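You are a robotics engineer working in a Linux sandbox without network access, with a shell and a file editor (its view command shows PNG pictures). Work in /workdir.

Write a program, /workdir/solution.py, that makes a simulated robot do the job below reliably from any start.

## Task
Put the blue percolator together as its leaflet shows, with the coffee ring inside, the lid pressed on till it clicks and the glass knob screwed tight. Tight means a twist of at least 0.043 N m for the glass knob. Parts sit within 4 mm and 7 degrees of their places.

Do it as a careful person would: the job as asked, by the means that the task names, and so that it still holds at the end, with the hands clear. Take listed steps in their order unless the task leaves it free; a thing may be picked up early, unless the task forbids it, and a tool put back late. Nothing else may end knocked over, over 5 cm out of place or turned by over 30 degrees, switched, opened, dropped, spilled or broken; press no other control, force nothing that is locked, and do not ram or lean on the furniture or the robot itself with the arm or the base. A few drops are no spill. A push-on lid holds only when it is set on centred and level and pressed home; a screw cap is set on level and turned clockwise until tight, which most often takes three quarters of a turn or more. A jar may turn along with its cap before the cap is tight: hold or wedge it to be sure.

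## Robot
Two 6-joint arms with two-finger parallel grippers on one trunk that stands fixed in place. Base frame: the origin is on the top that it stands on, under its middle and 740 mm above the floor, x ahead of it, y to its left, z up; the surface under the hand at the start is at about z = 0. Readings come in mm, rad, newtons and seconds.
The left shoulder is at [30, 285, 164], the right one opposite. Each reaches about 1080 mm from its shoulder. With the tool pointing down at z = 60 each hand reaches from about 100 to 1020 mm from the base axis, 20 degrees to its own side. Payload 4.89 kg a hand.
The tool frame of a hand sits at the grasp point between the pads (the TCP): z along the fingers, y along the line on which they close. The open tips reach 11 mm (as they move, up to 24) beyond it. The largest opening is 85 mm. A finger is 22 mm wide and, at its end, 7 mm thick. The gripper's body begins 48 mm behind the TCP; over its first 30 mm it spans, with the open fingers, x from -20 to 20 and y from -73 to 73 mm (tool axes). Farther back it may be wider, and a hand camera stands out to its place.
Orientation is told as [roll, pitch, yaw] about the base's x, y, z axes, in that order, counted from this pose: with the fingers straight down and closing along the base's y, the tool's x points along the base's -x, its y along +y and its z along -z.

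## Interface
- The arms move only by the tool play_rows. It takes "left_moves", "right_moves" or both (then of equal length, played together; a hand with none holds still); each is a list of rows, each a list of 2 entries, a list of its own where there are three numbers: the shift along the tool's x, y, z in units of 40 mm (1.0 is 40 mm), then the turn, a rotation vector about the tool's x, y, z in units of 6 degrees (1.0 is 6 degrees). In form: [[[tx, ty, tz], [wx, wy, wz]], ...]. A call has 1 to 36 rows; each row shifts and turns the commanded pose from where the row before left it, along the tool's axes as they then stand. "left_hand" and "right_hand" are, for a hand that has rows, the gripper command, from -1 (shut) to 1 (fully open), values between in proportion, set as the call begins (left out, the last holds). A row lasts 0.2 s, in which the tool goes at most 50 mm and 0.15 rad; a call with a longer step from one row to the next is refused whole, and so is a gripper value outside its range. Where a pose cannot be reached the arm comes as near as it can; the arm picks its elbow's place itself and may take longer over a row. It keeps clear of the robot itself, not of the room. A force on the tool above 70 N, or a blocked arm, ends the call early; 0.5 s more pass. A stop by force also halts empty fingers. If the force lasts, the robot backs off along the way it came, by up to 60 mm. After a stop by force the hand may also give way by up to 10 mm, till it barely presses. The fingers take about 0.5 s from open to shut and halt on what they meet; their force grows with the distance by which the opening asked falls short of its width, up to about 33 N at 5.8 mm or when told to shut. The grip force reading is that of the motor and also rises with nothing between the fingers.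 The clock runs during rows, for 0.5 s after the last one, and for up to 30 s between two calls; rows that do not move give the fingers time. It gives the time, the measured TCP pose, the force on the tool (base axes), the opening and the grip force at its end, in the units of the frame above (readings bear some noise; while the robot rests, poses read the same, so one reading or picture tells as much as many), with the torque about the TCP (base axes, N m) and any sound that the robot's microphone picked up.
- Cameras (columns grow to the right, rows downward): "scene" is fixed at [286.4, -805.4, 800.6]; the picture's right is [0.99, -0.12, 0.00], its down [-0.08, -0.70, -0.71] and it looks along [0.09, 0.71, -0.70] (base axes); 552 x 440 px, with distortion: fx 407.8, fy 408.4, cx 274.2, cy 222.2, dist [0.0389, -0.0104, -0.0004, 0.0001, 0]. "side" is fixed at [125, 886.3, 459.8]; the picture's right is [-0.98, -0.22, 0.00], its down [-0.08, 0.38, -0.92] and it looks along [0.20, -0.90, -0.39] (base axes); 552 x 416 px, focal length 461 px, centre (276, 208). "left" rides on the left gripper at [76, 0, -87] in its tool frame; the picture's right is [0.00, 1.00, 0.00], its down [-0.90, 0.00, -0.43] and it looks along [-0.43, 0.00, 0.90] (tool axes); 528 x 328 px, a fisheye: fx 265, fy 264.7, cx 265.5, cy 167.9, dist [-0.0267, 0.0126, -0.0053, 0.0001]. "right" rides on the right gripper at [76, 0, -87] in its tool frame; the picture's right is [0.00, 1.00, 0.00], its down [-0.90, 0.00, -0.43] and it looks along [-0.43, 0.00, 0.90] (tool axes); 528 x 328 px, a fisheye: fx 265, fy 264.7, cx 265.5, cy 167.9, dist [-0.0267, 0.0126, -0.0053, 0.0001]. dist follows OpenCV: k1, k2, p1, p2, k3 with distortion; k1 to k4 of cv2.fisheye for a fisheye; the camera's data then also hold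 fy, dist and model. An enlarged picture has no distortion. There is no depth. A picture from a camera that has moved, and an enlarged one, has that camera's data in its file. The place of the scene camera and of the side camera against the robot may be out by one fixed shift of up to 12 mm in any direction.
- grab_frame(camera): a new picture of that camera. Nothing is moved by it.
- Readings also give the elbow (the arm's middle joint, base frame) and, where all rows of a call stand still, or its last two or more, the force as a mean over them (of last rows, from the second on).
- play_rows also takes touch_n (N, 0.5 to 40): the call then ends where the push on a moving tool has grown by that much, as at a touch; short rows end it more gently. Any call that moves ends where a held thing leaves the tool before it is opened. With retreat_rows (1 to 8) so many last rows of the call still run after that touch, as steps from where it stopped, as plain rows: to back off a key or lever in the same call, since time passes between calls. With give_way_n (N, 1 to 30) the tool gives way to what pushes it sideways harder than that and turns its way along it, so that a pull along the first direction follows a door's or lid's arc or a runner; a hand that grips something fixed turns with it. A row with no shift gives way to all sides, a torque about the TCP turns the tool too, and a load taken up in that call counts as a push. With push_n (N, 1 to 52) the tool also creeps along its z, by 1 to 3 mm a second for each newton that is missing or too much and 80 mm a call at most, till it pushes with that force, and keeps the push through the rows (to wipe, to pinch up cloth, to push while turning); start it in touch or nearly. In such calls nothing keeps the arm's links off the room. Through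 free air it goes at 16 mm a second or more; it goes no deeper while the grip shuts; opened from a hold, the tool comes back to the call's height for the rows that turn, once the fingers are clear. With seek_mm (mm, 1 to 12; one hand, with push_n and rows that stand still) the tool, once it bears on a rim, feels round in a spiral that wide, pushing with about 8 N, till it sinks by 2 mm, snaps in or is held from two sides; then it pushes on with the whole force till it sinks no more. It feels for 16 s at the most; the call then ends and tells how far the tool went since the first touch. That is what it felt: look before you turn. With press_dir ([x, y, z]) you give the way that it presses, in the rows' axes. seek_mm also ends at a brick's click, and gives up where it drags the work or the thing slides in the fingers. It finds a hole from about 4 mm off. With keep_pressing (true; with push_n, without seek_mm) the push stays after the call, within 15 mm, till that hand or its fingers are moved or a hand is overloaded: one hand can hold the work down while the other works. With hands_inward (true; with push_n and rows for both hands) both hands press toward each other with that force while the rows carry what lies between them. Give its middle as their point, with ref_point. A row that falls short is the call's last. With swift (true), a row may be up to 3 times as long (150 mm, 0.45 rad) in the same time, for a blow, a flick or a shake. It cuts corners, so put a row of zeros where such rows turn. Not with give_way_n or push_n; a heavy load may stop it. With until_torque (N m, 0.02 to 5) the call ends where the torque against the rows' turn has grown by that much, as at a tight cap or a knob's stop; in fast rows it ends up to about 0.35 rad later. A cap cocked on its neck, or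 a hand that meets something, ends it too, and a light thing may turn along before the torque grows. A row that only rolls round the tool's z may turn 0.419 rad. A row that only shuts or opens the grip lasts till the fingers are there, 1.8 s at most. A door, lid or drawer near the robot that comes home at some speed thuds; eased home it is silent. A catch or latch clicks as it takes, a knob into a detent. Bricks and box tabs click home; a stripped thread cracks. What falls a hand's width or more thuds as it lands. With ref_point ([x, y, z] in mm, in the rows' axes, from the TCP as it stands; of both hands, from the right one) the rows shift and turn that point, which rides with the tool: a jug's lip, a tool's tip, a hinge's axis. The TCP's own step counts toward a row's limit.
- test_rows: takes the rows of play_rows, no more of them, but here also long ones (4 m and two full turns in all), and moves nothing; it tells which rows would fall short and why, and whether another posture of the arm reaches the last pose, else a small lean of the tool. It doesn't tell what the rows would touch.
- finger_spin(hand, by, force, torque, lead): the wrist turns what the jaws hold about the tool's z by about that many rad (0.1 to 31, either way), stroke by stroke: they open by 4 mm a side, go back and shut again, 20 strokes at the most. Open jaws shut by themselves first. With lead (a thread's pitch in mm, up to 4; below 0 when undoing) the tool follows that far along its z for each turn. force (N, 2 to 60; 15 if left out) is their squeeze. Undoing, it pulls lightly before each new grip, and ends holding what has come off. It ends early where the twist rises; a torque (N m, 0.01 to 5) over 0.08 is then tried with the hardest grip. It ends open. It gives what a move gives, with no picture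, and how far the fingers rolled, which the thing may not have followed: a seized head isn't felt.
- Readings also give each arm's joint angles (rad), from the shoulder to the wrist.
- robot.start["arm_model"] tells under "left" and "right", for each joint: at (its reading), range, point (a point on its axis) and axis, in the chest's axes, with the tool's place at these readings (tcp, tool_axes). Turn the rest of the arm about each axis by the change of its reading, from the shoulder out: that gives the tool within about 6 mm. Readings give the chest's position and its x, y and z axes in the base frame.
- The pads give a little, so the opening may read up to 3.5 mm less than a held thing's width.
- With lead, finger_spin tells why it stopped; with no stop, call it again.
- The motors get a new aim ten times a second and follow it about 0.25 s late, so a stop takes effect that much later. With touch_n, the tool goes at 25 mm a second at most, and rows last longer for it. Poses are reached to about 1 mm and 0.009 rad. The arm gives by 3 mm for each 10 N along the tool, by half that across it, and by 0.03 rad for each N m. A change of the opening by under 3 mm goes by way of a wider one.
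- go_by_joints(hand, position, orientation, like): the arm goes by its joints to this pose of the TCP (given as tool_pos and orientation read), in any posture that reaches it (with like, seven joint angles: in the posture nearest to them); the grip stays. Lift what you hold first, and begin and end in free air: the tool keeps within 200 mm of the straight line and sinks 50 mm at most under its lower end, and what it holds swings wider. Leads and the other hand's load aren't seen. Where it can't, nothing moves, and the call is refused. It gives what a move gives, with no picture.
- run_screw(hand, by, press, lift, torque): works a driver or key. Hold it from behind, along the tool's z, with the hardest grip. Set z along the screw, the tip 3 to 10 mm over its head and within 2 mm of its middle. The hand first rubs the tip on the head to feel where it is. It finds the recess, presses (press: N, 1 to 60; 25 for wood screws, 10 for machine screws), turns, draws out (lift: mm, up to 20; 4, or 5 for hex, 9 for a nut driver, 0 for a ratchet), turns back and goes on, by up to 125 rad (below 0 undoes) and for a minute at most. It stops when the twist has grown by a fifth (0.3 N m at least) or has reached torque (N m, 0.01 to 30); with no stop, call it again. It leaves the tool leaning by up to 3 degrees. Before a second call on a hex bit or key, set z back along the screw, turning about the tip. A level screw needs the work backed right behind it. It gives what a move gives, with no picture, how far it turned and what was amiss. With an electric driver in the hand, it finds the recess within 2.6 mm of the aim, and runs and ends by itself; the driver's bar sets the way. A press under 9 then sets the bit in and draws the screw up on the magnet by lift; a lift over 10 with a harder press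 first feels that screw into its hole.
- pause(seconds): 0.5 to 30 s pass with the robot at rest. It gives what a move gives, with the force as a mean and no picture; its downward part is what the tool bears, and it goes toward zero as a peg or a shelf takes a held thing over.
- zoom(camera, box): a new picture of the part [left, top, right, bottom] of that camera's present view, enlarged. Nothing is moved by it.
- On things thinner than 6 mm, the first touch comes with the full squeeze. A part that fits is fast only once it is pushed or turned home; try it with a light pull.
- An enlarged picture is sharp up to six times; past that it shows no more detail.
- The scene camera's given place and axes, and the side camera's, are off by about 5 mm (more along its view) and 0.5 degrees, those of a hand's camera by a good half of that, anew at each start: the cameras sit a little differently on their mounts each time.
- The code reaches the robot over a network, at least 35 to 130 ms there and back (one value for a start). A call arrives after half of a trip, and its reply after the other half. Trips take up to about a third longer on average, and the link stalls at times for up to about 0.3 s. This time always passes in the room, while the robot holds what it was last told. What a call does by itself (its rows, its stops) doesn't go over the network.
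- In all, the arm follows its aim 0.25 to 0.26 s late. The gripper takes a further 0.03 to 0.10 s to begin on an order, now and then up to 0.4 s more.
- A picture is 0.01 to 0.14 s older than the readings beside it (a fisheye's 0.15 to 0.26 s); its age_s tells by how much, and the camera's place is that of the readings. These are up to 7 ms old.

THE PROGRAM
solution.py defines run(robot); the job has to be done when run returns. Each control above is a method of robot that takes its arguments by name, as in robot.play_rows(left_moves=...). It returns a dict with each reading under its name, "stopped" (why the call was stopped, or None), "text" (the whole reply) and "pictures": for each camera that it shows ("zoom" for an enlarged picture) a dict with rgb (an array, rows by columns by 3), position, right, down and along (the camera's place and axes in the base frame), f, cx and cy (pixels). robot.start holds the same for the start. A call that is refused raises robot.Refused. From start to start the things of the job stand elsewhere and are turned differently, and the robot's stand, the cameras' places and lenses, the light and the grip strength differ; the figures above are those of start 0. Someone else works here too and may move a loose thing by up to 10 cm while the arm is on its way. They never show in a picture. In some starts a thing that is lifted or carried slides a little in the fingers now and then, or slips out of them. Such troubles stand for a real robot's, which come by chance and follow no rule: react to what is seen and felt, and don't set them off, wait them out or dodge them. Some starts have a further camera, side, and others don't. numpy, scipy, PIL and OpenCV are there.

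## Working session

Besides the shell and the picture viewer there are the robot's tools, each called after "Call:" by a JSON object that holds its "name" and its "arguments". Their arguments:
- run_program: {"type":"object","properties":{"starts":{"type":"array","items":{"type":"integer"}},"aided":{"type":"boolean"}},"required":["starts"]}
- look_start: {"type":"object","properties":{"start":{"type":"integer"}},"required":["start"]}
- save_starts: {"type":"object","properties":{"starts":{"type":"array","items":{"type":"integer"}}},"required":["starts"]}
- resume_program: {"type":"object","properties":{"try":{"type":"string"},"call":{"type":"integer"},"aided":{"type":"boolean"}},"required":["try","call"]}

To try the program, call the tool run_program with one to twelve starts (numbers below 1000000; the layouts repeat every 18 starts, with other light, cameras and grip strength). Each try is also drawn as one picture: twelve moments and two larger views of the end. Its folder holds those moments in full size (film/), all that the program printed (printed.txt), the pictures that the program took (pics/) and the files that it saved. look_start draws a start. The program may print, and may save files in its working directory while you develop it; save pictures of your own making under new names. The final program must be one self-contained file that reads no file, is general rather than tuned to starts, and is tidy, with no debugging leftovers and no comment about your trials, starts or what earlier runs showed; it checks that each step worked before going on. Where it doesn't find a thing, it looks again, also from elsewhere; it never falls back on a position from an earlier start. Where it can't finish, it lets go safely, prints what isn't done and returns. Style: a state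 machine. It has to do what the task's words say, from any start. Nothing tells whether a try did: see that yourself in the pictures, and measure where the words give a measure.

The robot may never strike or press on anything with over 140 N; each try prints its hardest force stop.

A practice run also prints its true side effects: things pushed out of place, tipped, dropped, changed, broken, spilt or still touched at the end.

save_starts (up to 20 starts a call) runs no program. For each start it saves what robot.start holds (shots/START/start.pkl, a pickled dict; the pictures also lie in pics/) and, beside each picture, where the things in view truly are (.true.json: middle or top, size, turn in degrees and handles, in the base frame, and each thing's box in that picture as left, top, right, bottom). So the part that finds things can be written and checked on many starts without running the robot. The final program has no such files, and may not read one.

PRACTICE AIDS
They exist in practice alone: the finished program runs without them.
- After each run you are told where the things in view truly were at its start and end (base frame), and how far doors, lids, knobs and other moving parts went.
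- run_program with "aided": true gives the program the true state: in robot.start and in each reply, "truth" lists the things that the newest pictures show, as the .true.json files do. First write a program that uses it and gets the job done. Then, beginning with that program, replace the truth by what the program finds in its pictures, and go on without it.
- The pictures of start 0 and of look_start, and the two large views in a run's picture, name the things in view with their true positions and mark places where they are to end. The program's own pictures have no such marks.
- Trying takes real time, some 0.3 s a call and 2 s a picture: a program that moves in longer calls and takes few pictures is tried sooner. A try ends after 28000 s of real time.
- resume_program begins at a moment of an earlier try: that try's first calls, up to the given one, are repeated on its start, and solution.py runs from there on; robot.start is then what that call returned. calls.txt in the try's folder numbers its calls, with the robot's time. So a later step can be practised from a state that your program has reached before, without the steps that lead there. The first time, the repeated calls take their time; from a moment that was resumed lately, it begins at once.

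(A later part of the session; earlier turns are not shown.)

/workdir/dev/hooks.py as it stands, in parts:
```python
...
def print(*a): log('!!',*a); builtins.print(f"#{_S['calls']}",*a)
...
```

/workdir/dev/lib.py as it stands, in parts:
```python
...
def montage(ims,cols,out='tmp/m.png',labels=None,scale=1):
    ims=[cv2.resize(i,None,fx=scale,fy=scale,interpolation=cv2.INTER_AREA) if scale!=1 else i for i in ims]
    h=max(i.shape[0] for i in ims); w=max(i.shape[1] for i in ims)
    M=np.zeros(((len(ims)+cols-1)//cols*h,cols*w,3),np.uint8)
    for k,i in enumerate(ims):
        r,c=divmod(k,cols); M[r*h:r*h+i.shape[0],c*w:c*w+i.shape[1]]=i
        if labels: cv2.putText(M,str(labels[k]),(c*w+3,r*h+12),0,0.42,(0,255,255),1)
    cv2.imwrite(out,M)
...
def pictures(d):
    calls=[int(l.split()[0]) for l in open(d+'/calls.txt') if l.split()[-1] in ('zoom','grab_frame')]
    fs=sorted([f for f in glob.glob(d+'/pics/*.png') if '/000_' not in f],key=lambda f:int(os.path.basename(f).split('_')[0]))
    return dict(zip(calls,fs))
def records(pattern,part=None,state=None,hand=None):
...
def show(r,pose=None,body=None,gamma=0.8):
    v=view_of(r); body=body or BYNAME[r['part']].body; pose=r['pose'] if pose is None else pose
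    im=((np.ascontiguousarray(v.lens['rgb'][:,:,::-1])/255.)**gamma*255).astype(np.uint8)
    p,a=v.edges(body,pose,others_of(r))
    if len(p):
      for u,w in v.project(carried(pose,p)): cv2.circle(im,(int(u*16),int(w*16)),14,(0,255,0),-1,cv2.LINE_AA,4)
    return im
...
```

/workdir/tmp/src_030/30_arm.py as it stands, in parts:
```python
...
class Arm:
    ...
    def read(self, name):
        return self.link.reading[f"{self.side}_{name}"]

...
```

```bash
cd /workdir && grep -n -A75 "carry glass knob" runs/032_start65/log.txt | head -90 | cut -c1-170; echo; grep -h "fit\|correction" runs/032_start68/log.txt | grep "in hand\|pump stem\|correction" | cut -c1-150; python3 - <<'P'
exec(open('dev/lib.py').read())
d='runs/031_start68'; F=pictures(d); print(len(F))
calls=open(d+'/calls.txt').read().splitlines()
print([ (c,os.path.basename(f)) for c,f in F.items() if 70<c<150])
P
```

```text
170:#283 t=459 carry glass knob
171-   #286 fit lid q=0.82 moved=[5.0, -0.2, 0.0] tilt=0.0 err=[-0.8, -1.5, 0.0] true tilt 0
172-#286 t=465 align glass knob
173-   #288 fit glass knob in hand q=0.55 moved=[-0.4, 1.3, -9.4] tilt=0.1 err=[-0.3, 0.3, -9.5] true tilt 0
174-   #289 fit lid q=0.78 moved=[0.1, 0.5, 0.0] tilt=0.0 err=[-0.7, -1.0, 0.0] true tilt 0
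175-#293 t=472 insert glass knob
176-   #294 p=[393.8, -140.3, 210.2] F=[-0.6, -0.3, -0.2] Tz=0.01 w=33.4 row 14 (right hand): TOUCH as was asked; the comma 
177-!! glass knob, insert: it stopped -9 mm from its seat
178-#294 t=475 recover glass knob
179:#295 t=477 carry glass knob
180-   #298 fit lid q=0.80 moved=[-1.9, -0.5, 0.0] tilt=0.0 err=[-0.6, -1.0, 0.0] true tilt 0
181-#298 t=480 align glass knob
182-   #300 fit glass knob in hand q=0.51 moved=[-0.3, 0.1, -3.1] tilt=0.4 err=[-0.8, 0.6, -12.5] true tilt 1
183-   #301 fit lid q=0.81 moved=[-0.1, 0.4, 0.0] tilt=0.0 err=[-0.8, -0.6, 0.0] true tilt 0
184-#304 t=486 insert glass knob
185-   #305 p=[392.2, -143.6, 211.3] F=[0.6, 0.0, 0.3] Tz=-0.01 w=33.4 row 16 (right hand): TOUCH as was asked; the comma 
186-!! glass knob, insert: it stopped -11 mm from its seat
187-#305 t=490 recover glass knob
188-#306 t=491 put_back glass knob
189-   #309 p=[214.9, -353.3, 38.0] F=[0.3, 0.1, 0.3] Tz=-0.01 w=33.4 row 8 (right hand): TOUCH as was asked; the comman 
190-#311 t=504 choose glass knob
191-    right lean 20 roll 0.6
192-#313 t=507 find glass knob
193-   #314 fit glass knob q=0.63 moved=[-0.9, -1.1, 0.0] tilt=0.0 err=[-1.1, -0.2, 0.0] true tilt 0
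194-#314 t=507 approach glass knob
195-   #316 p=[215.6, -352.9, 74.7] F=[0.0, 0.3, 0.1] Tz=-0.02 w=57.3 None 
196-   #317 fit glass knob q=0.75 moved=[0.2, 0.1, 0.0] tilt=0.0 err=[-0.9, -0.1, 0.0] true tilt 0
197-#320 t=519 grasp glass knob
198-   #321 p=[215.5, -353.0, 39.4] F=[-0.4, 0.2, 0.1] Tz=0.01 w=57.3 None 
199:#324 t=525 carry glass knob
200-   #327 fit lid q=0.80 moved=[0.0, -0.1, 0.0] tilt=0.0 err=[-0.6, -1.1, 0.0] true tilt 0
201-#327 t=530 align glass knob
202-   #329 fit glass knob in hand q=0.73 moved=[-0.6, 0.6, 1.4] tilt=0.2 err=[-0.9, 0.0, 0.5] true tilt 1
203-   #330 fit lid q=0.82 moved=[-0.2, 0.6, 0.0] tilt=0.0 err=[-0.9, -0.5, 0.0] true tilt 0
204-#335 t=538 insert glass knob
205-   #336 p=[392.9, -142.8, 211.2] F=[0.4, 1.9, -0.2] Tz=-0.03 w=33.6 row 6 (right hand): TOUCH as was asked; the comman 
206-#338 t=544 verify glass knob
207-   #340 fit glass knob q=0.79 moved=[-0.8, 0.5, 0.0] tilt=0.0 err=[-0.5, 0.4, 0.0] true tilt 0
208-#340 t=545 screw glass knob
209-   #343 fit lid q=0.84 moved=[-0.8, 0.7, 0.0] tilt=0.0 err=[-0.4, 0.6, 0.0] true tilt 0
210-   #348 p=[388.2, -145.4, 206.8] F=[-0.3, 0.6, 0.6] Tz=-0.04 w=57.0 None 
211-   #355 p=[390.2, -145.3, 208.3] F=[0.6, 3.6, 9.7] Tz=-0.02 w=33.5 None 
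212-   #356 p=[390.9, -146.0, 207.3] F=[-0.2, -2.8, 10.0] Tz=-0.02 w=33.5 None 
213-   #357 p=[389.9, -146.2, 206.5] F=[-1.7, -4.5, 10.1] Tz=0.01 w=33.5 None 
214-   #358 p=[389.8, -146.3, 206.4] F=[-2.6, -1.9, 9.6] Tz=0.03 w=33.5 None 
215-   #364 fit lid q=0.77 moved=[-0.2, -0.4, 0.0] tilt=0.0 err=[-0.6, 0.2, 0.0] true tilt 0
216-   #368 p=[387.8, -145.0, 205.4] F=[-0.4, 0.7, -0.2] Tz=0.02 w=57.1 None 
217-   #372 p=[390.2, -145.2, 206.0] F=[0.7, 0.4, 11.9] Tz=0.01 w=33.5 None 
218-   #373 p=[390.8, -146.3, 205.1] F=[0.6, -2.6, 9.8] Tz=0.04 w=33.5 None 
219-   #374 p=[389.4, -146.7, 204.3] F=[-1.7, -3.5, 8.8] Tz=0.03 w=33.5 None 
220-   #375 p=[389.3, -146.3, 204.3] F=[-2.2, -3.6, 9.6] Tz=0.0 w=33.5 None 
221-   #381 fit lid q=0.80 moved=[-0.2, -0.1, 0.0] tilt=0.0 err=[-0.9, 0.2, 0.0] true tilt 0
222-   #385 p=[389.7, -146.3, 202.8] F=[0.9, 0.2, 0.6] Tz=-0.01 w=57.2 None 
223-   #393 p=[389.9, -145.4, 203.4] F=[-2.2, -0.9, 12.1] Tz=-0.02 w=33.7 None 
224-   #394 p=[390.2, -145.3, 202.8] F=[0.7, 1.4, 0.2] Tz=-0.04 w=33.7 row 9 (right hand): the torque grew by the amount  
225-   #399 fit lid q=0.78 moved=[0.0, 0.1, 0.0] tilt=0.0 err=[-0.9, 0.3, 0.0] true tilt 0
226-   #402 p=[389.6, -146.6, 201.1] F=[1.1, -0.6, 0.4] Tz=0.0 w=58.3 None 
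227-   #406 p=[388.9, -145.3, 202.7] F=[0.2, 0.7, 0.0] Tz=-0.02 w=33.6 row 7 (right hand): the torque grew by the amount  
228-    turned 12.59
229-#408 t=662 advance glass knob
230-#408 t=662 finish glass knob

   correction [ 2.5  -1.01  0.83] [ 0.13 -0.2  -0.4 ] misfit 0.117
   #46 fit pump stem q=0.71 moved=[0.5, 2.0, 0.0] tilt=0.0 err=[0.5, 1.0, 0.0] true tilt 0
   #49 fit pump stem q=0.70 moved=[0.3, 0.2, 0.0] tilt=0.0 err=[0.9, 1.1, 0.0] true tilt 0
   #65 fit pump stem in hand q=0.69 moved=[0.3, 1.3, 0.4] tilt=0.3 err=[0.6, 1.6, 0.3] true tilt 0
   #79 fit pump stem q=0.80 moved=[0.2, 0.3, 0.0] tilt=0.0 err=[0.2, 0.7, 0.0] true tilt 0
   #101 fit pump stem q=0.62 moved=[0.0, 0.3, 0.0] tilt=0.0 err=[0.3, 0.8, 0.0] true tilt 0
   #103 fit spring in hand q=0.48 moved=[-0.0, -0.0, -1.2] tilt=0.1 err=[0.3, -0.0, -1.3] true tilt 0
   correction [-1.37 -2.94  3.19] [0.02 0.16 0.06] misfit 0.123
   #152 fit pump stem q=0.69 moved=[0.2, 0.8, 0.0] tilt=0.0 err=[-0.4, -1.0, 0.0] true tilt 0
   #154 fit basket in hand q=0.76 moved=[0.1, -0.0, -0.5] tilt=0.1 err=[-0.1, -0.9, -1.1] true tilt 0
   #189 fit coffee ring in hand q=0.49 moved=[-0.8, 2.1, 1.2] tilt=0.2 err=[-0.0, 1.2, 1.4] true tilt 0
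   #220 fit spreader plate in hand q=0.69 moved=[0.6, 0.8, 0.3] tilt=0.3 err=[0.1, 0.4, -0.2] true tilt 0
   #255 fit lid in hand q=0.71 moved=[-0.1, -0.2, -1.0] tilt=0.2 err=[-0.7, -0.6, -1.3] true tilt 0
   #290 fit glass knob in hand q=0.49 moved=[-0.5, -0.4, 0.2] tilt=0.2 err=[-0.2, -0.5, 1.0] true tilt 0
76
[(80, '097_zoom.png'), (83, '100_zoom.png'), (87, '106_zoom.png'), (105, '126_zoom.png'), (107, '128_zoom.png'), (108, '129_zoom.png'), (118, '140_zoom.png'), (120, '142_zoom.png'), (121, '143_zoom.png'), (134, '158_zoom.png'), (138, '163_zoom.png'), (148, '174_zoom.png')]
```

```bash
cd /workdir && sed -n '/carry pump stem/,/choose basket/p' runs/032_start68/log.txt | cut -c1-150; sed -n 100,135p runs/031_start68/calls.txt | tr '\n' ';'; python3 - <<'P'
exec(open('dev/lib.py').read())
F=pictures('runs/031_start68'); ims=[cv2.imread(F[c]) for c in (105,107,118,120)]
R=[r for r in records('032_start65',part='knob',hand=True)]
ims+=[show(r) for r in R]+[cv2.imread(R[0]['file'])]
montage(ims,4,scale=0.75)
P
```

```text
#60 t=97 carry pump stem
   #63 fit pot q=0.80 moved=[-0.4, -0.0, 0.0] tilt=0.0 err=[0.3, 1.9, 0.0] true tilt 0
#63 t=102 align pump stem
   #65 fit pump stem in hand q=0.69 moved=[0.3, 1.3, 0.4] tilt=0.3 err=[0.6, 1.6, 0.3] true tilt 0
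   #66 fit pot q=0.69 moved=[0.2, -0.6, 0.0] tilt=0.0 err=[0.5, 1.3, 0.0] true tilt 0
#69 t=108 insert pump stem
   #70 p=[149.3, 8.9, 143.2] F=[0.4, 0.0, 0.0] Tz=0.01 w=7.9 None 
   #75 p=[150.4, 6.4, 130.7] F=[-0.6, -0.2, 0.5] Tz=0.0 w=7.9 row 10 (left hand): TOUCH as was asked; the comman 
#77 t=125 verify pump stem
   #79 fit pump stem q=0.80 moved=[0.2, 0.3, 0.0] tilt=0.0 err=[0.2, 0.7, 0.0] true tilt 0
#79 t=126 advance pump stem
#79 t=126 choose spring
    left lean 0 roll 0.1
#81 t=130 find spring
   #82 fit spring q=0.64 moved=[0.4, 2.4, 0.0] tilt=0.0 err=[0.4, 1.4, 0.0] true tilt 0
#82 t=130 approach spring
   #84 p=[252.3, 202.2, 54.7] F=[-0.4, 0.3, 0.6] Tz=-0.02 w=38.6 None 
   #85 p=[252.2, 202.2, 54.7] F=[0.0, -0.3, 0.1] Tz=-0.01 w=38.6 None 
   #86 fit spring q=0.62 moved=[0.5, -0.3, 0.0] tilt=0.0 err=[0.9, 1.1, 0.0] true tilt 0
#91 t=146 grasp spring
   #92 p=[251.1, 200.8, 26.1] F=[0.3, 0.0, 0.8] Tz=0.02 w=38.9 None 
#98 t=153 carry spring
   #101 fit pot q=0.77 moved=[0.0, -0.1, 0.0] tilt=0.0 err=[0.3, 1.8, 0.0] true tilt 0
   #101 fit pump stem q=0.62 moved=[0.0, 0.3, 0.0] tilt=0.0 err=[0.3, 0.8, 0.0] true tilt 0
#101 t=158 align spring
   #103 fit spring in hand q=0.48 moved=[-0.0, -0.0, -1.2] tilt=0.1 err=[0.3, -0.0, -1.3] true tilt 0
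   #104 fit pot q=0.66 moved=[0.3, -0.3, 0.0] tilt=0.0 err=[0.6, 1.5, 0.0] true tilt 0
#107 t=165 insert spring
   #108 p=[150.2, 8.0, 121.3] F=[0.0, 0.4, 0.6] Tz=0.01 w=15.1 None 
#110 t=173 verify spring
   #112 fit spring q=0.67 moved=[0.1, 1.6, 0.0] tilt=0.0 err=[0.4, 0.4, 0.0] true tilt 0
#112 t=175 advance spring
#112 t=175 choose basket
100 154.3 s play_rows;101 155.8 s play_rows;102 157.2 s play_rows;103 157.9 s test_rows;104 162.2 s play_rows;105 162.3 s zoom;106 165.2 s play_rows;107 165.2 s zoom;108 165.8 s zoom;109 167.2 s play_rows;110 167.9 s play_rows;111 168.7 s play_rows;112 169.4 s play_rows;113 170.2 s play_rows;114 171.5 s play_rows;115 173.1 s play_rows;116 173.7 s test_rows;117 176.1 s play_rows;118 176.1 s zoom;119 179.1 s play_rows;120 179.1 s zoom;121 179.8 s zoom;122 181.1 s play_rows;123 181.8 s play_rows;124 182.6 s play_rows;125 184.5 s play_rows;126 186.3 s play_rows;127 186.4 s test_rows;128 190.4 s play_rows;129 192.6 s play_rows;130 194.1 s play_rows;131 198.3 s play_rows;132 198.8 s test_rows;133 201.9 s play_rows;134 202.0 s zoom;135 204.3 s play_rows;
```

View /workdir/tmp/m.png

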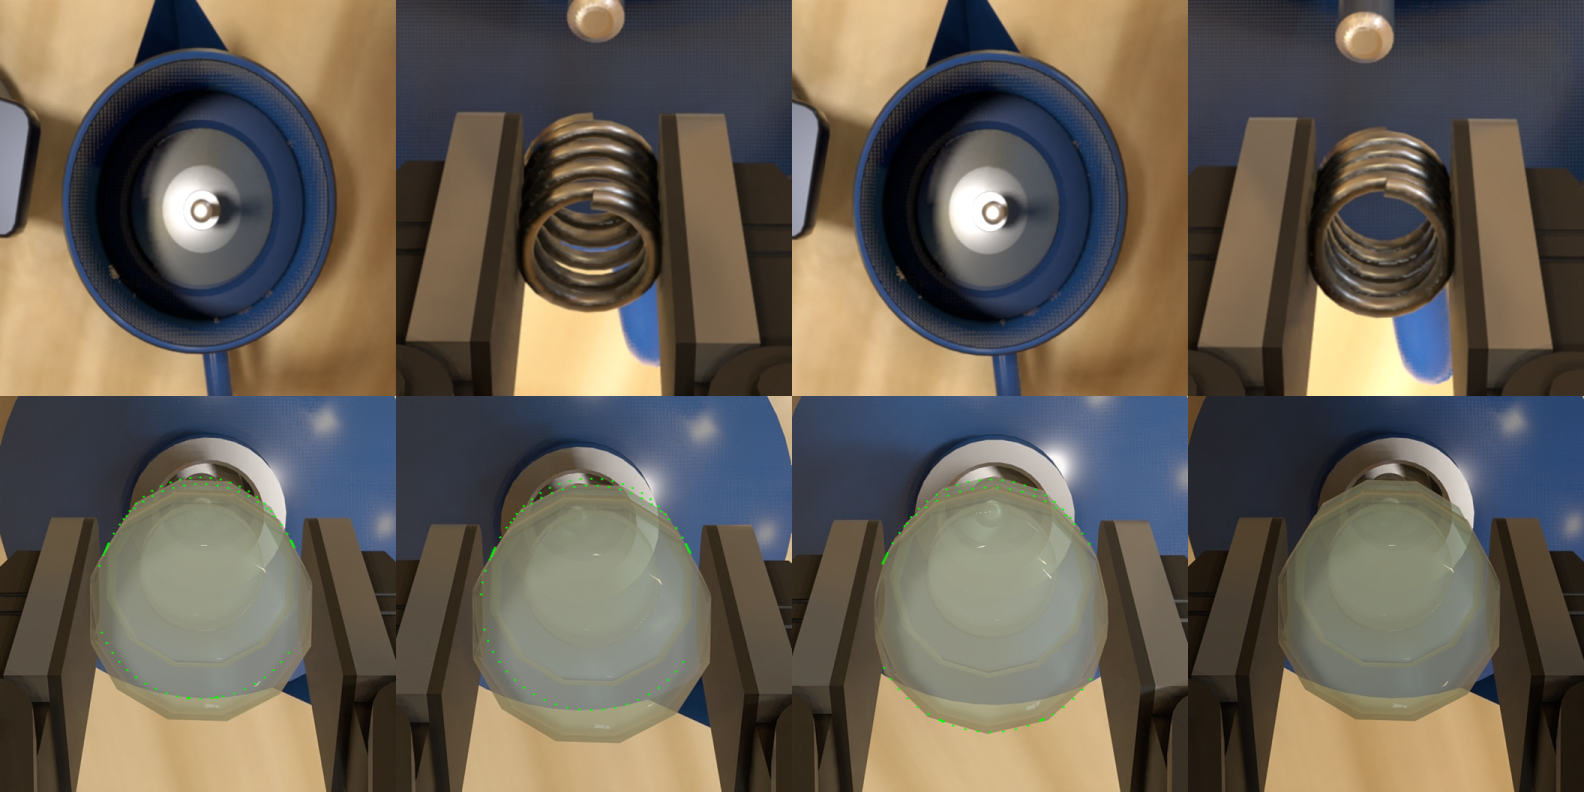

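```bash
cd /workdir && wc -l src/*.py && cat src/00_head.py src/10_geom.py src/15_parts.py
```

```text
   18 src/00_head.py
  102 src/10_geom.py
  124 src/15_parts.py
  107 src/20_view.py
  104 src/25_sight.py
  191 src/30_arm.py
  129 src/40_cell.py
  548 src/60_job.py
 1323 total
"""Puts the blue percolator together as its leaflet shows.

The hand cameras find the parts by their round edges. A state machine then takes each part in
turn, measures it in the fingers and the pot below it, lowers it by touch and checks its seat.
Lengths are in mm, angles in rad, poses 4 x 4 matrices in the base frame.
"""
import heapq
import re
from dataclasses import dataclass
from functools import cached_property, lru_cache
from itertools import chain, islice, takewhile

import cv2
import numpy as np
from scipy.optimize import least_squares
from scipy.spatial import cKDTree
from scipy.spatial.transform import Rotation

# ---------------------------------------------------------------- geometry

UP = np.array([0.0, 0.0, 1.0])
FINGERS_DOWN = np.diag([-1.0, 1.0, -1.0])


def frame(position, axes=np.eye(3)):
    """A pose as a 4 x 4 matrix."""
    pose = np.eye(4)
    pose[:3, :3], pose[:3, 3] = axes, position
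    return pose


def turn(vector):
    return Rotation.from_rotvec(vector).as_matrix()


def turn_vector(axes):
    return Rotation.from_matrix(axes).as_rotvec()


def shifted(pose, shift):
    return frame(pose[:3, 3] + shift, pose[:3, :3])


def carried(pose, points):
    return np.asarray(points, float) @ pose[:3, :3].T + pose[:3, 3]


def unit(vectors):
    return vectors / (np.linalg.norm(vectors, axis=-1, keepdims=True) + 1e-9)


def wrap(angle):
    return (angle + np.pi) % (2 * np.pi) - np.pi


def hand_axes(yaw, lean=0.0):
    """Fingers down, turned by yaw, then leant about the line on which they close."""
    return turn(UP * yaw) @ FINGERS_DOWN @ turn([0.0, lean, 0.0])


def yaw_of(pose):
    return np.arctan2(-pose[0, 1], pose[1, 1])


def tilt_of(pose):
    return np.arccos(np.clip(pose[2, 2], -1, 1))


def between(a, b, share):
    swing = turn_vector(a[:3, :3].T @ b[:3, :3])
    return frame(a[:3, 3] + share * (b[:3, 3] - a[:3, 3]), a[:3, :3] @ turn(share * swing))


def gap_to_rod(points, a, b):
    """Distance of points from the segment a-b."""
    along = b - a
    share = np.clip((points - a) @ along / (along @ along + 1e-9), 0, 1)
    return np.linalg.norm(points - a - share[..., None] * along, axis=-1)


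def fingertip(opening):
    """How far the fingertips reach beyond the TCP."""
    return np.sqrt(57.0 ** 2 - (opening / 2 - 6.2) ** 2) - 33.0


def hand_blocks(opening):
    """The gripper as convex blocks of eight corners each, in the tool frame."""
    def block(half_x, outline, x=0.0):
        return [(x + side * half_x, y, z) for side in (-1, 1) for y, z in outline]

    def box(half_x, y0, y1, z0, z1, x=0.0):
        return block(half_x, [(y0, z0), (y1, z0), (y1, z1), (y0, z1)], x)

    pad, tip = opening / 2, fingertip(opening)
    knuckle = np.interp(opening, [0, 85], [64, 73]), np.interp(opening, [0, 85], [-62, -90])
    finger = np.array([
        box(11, pad, pad + 7, tip - 38, tip),
        box(11, pad + 6, pad + 14, tip - 42, tip - 6),
        block(13.5, [(pad, tip - 39), (pad + 14, tip - 38), (pad + 32, tip - 46), (pad + 28, tip - 58)]),
        block(8, [(pad + 20, tip - 50), (pad + 32, tip - 48), knuckle, (knuckle[0] - 12, knuckle[1] - 8)]),
        block(19, [(pad, tip - 46), (pad + 14, tip - 48), (20, -80), (5, -80)])])
    body = np.array([
        block(13, [(-20, -48), (20, -48), (43, -80), (-43, -80)]),
        box(13, -62, 62, -102, -78),
        box(32, -38, 38, -150, -102),
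        box(12, -14, 14, -125, -82, x=-43),
        box(18, -8, 8, -128, -100, x=50),
        box(17, -14, 14, -115, -80, x=80)])
    return np.concatenate([finger, finger * [1, -1, 1], body])


def beads(rods):
    """Rods (end, end, radius) as a chain of balls (x, y, z, radius)."""
    return np.concatenate([np.linspace([*a, radius], [*b, radius], int(np.linalg.norm(np.subtract(b, a)) / (0.6 * radius)) + 2)
                           for a, b, radius in rods])


def circle(radius, count=24):
    angle = np.linspace(0, 2 * np.pi, count, endpoint=False)
    return radius * np.stack([np.cos(angle), np.sin(angle), 0 * angle], -1)
# ------------------------------------------------------------------- parts

class Body:
    """A round thing. Its outline (radius, height) runs outward along the bottom and back along the top."""

    def __init__(self, outline):
        self.outline = np.array(outline, float)
        self.steps = np.roll(self.outline, -1, 0) - self.outline
        self.normals = unit(self.steps[:, ::-1] * [1, -1])
        self.radius, self.height = self.outline.max(0)

    def hides(self, points, eye):
        """Which of the points lie behind the body, all in its own frame."""
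        rays = unit(eye - points)[:, None]
        starts = points[:, None] + 0.4 * rays
        (radius, z), (wider, higher) = self.outline.T, self.steps.T
        climb = np.where(abs(rays[..., 2]) < 1e-4, 1e-4, rays[..., 2])
        way, more = (z - starts[..., 2]) / climb, higher / climb
        spot, drift = starts[..., :2] + way[..., None] * rays[..., :2], more[..., None] * rays[..., :2]
        a = (drift ** 2).sum(-1) - wider ** 2 + 1e-9
        b = (spot * drift).sum(-1) - radius * wider
        square = b ** 2 - a * ((spot ** 2).sum(-1) - radius ** 2)
        shares = (-b + np.multiply.outer([-1, 1], np.sqrt(np.maximum(square, 0)))) / a
        return ((square > 0) & (shares >= 0) & (shares <= 1) & (way + shares * more > 0)).any((0, 2))

    def edges(self, eye):
        """Points and directions of the creases and the silhouette, as seen from eye in the body's frame."""
        reach, side = np.hypot(*eye[:2]) + 1e-6, np.arctan2(eye[1], eye[0])
        points, ways = [], []

        def add(radius, angle, z, way):
            points.append(np.stack(np.broadcast_arrays(radius * np.cos(angle), radius * np.sin(angle), z), -1))
            ways.append(np.stack(np.broadcast_arrays(*way, angle)[:3], -1))

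        for (radius, z), step, before, after in zip(self.outline, self.steps, np.roll(self.normals, 1, 0), self.normals):
            angle = np.linspace(0, 2 * np.pi, int(14 * np.sqrt(radius)), endpoint=False)
            facing = [across * (reach * np.cos(angle - side) - radius) + up * (eye[2] - z) > 0 for across, up in (before, after)]
            angle = angle[facing[0] | facing[1] if before @ after < 0.78 else facing[0] != facing[1]]
            add(radius, angle, z, (-np.sin(angle), np.cos(angle), 0.0))
            length = np.linalg.norm(step)
            if length > 3 and after[0] > 0.05:
                grazing = (radius - after[1] * (eye[2] - z) / after[0]) / reach
                share = np.linspace(0, 1, int(2.5 * np.sqrt(length)) + 2)[1:-1]
                for angle in side + np.arccos(np.clip(grazing, -1, 1)) * np.array([-1, 1] if abs(grazing) < 1 else []):
                    add(radius + share * step[0], np.full(len(share), angle), z + share * step[1],
                        (step[0] * np.cos(angle), step[0] * np.sin(angle), step[1]))
        points, ways = np.concatenate(points), unit(np.concatenate(ways))
        shown = ~self.hides(points, eye)
        return points[shown], ways[shown]

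    @cached_property
    def skin(self):
        """Points all over the body."""
        spacing = 5.0
        rings = [corner + share * step for corner, step in zip(self.outline, self.steps)
                 for share in np.arange(0, 1, spacing / (np.linalg.norm(step) + 1e-6))]
        return np.array([(radius * np.cos(angle), radius * np.sin(angle), z) for radius, z in rings
                         for angle in np.linspace(0, 2 * np.pi, int(2 * np.pi * radius / spacing) + 3, endpoint=False)])


@dataclass(eq=False)
class Part:
    name: str
    body: Body
    marks: list           # circles (radius, height) that show from above, the outermost first
    tint: tuple           # its redness and yellowness against the table
    seat: float = 0.0     # height of its foot in the finished percolator
    guide: "Part" = None  # what it is centred on
    width: float = 0.0    # the opening that holds it
    tips: float = 0.0     # height of the fingertips over its foot as they hold it
    slack: float = 24.0   # how much wider the fingers open to take it
    lean: float = 30.0    # degrees that the hand may lean
    drop: float = 0.0     # how far it slides down alone, where the hand can't follow

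    def grasp(self, place, yaw, lean):
        """The tool's pose for holding the part where it is, with yaw and lean counted in the part's frame."""
        axes = hand_axes(yaw, lean)
        pinch = UP * (self.tips + 8 * np.cos(lean) + 11 * abs(np.sin(lean)))
        return place @ frame(pinch - (fingertip(self.width) - 8) * axes[:, 2], axes)

    def pinched(self, pose):
        """The part's pose in the tool frame once the pads have centred it and squared it up."""
        pinch, axis = carried(pose, UP * self.tips) * [1, 0, 1], unit(pose[:3, 2] * [1, 0, 1])
        return frame(pinch - self.tips * axis, turn([0, np.arctan2(axis[0], axis[2]), 0]))


POT = Part(
    "pot",
    Body([(0, 0), (61, 0), (52.2, 141), (51.7, 142.4), (52.7, 144), (50.7, 143.4), (50.5, 142), (59, 4), (0, 4)]),
    marks=[(52.6, 145)], tint=(-1.0, -1.15))
STEM = Part(
    "pump stem",
    Body([(0, 0), (40, 0), (40, 2.5), (22, 14), (4, 14), (4, 64.5), (9, 64.5), (9, 65), (4, 65), (4, 158), (2.5, 159), (0, 159)]),
    marks=[(40, 2), (9, 65)], tint=(-0.15, -0.28), seat=4, guide=POT, width=8, tips=104)
SPRING = Part(
    "spring",
    Body([(6, 0), (7.2, 0), (7.2, 15.5), (7, 15.5)]),
    marks=[(7.5, 8)], tint=(-0.07, -0.17), seat=69, guide=STEM, width=15, tips=2.5, lean=40, drop=25)
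BASKET = Part(
    "basket",
    Body([(5.5, 0), (44, 0), (44, 45), (42.3, 45), (42.3, 3.5), (7.5, 3.5), (7.5, 44.3), (5.5, 44.3)]),
    marks=[(43.5, 45), (7, 45)], tint=(-0.22, -0.36), seat=85, guide=STEM, width=14.5, tips=25, slack=20, lean=20)
RING = Part(
    "coffee ring",
    Body([(14, 0), (25, 0), (29.5, 4), (30.8, 14), (30.5, 18), (29, 23), (25, 26), (14, 26), (10, 23.5), (8.5, 21), (8.5, 8), (11, 2)]),
    marks=[(31, 14), (11, 22)], tint=(0.07, 0.03), seat=88, guide=BASKET, width=61, tips=6, drop=38)
SPREADER = Part(
    "spreader plate",
    Body([(5.7, 0), (45, 0), (45, 2.7), (11, 2.7), (11, 18), (5.7, 18)]),
    marks=[(45, 2), (11, 18)], tint=(-0.28, -0.43), seat=130, guide=BASKET, width=21, tips=5, lean=40)
LID = Part(
    "lid",
    Body([(49.5, 0), (49.5, 10), (53.5, 10), (53.5, 11), (40, 17), (17.5, 25), (17.5, 35.5), (11.5, 35.5), (11.5, 22), (48, 8), (48, 0)]),
    marks=[(53.5, 10.5), (17.5, 36), (11.5, 36)], tint=(-0.74, -0.9), seat=137, guide=POT, width=34.5, tips=26)
KNOB = Part(
    "glass knob",
    Body([(0, 0), (12, 0), (12, 8), (16.5, 8), (16.5, 11), (14.8, 13.5), (17, 18.5), (17, 26.5), (14.8, 31.5), (10, 34), (0, 35)]),
    marks=[(16.7, 22)], tint=(-0.32, -0.18), seat=172, guide=LID, width=33.5, tips=13, lean=50)

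LEAFLET_ORDER = [POT, STEM, SPRING, BASKET, RING, SPREADER, LID, KNOB]

# The pot's handle lies along its x axis, its spout opposite. Rods are (end, end, radius).
HANDLE_AND_SPOUT = [((58, 0, 121), (101, 0, 121), 8), ((101, 0, 121), (101, 0, 37), 8), ((101, 0, 37), (62, 0, 37), 8),
                    ((-76, 0, 142), (-52, 14, 142), 4), ((-76, 0, 142), (-52, -14, 142), 4), ((-76, 0, 142), (-55, 0, 100), 5)]
```

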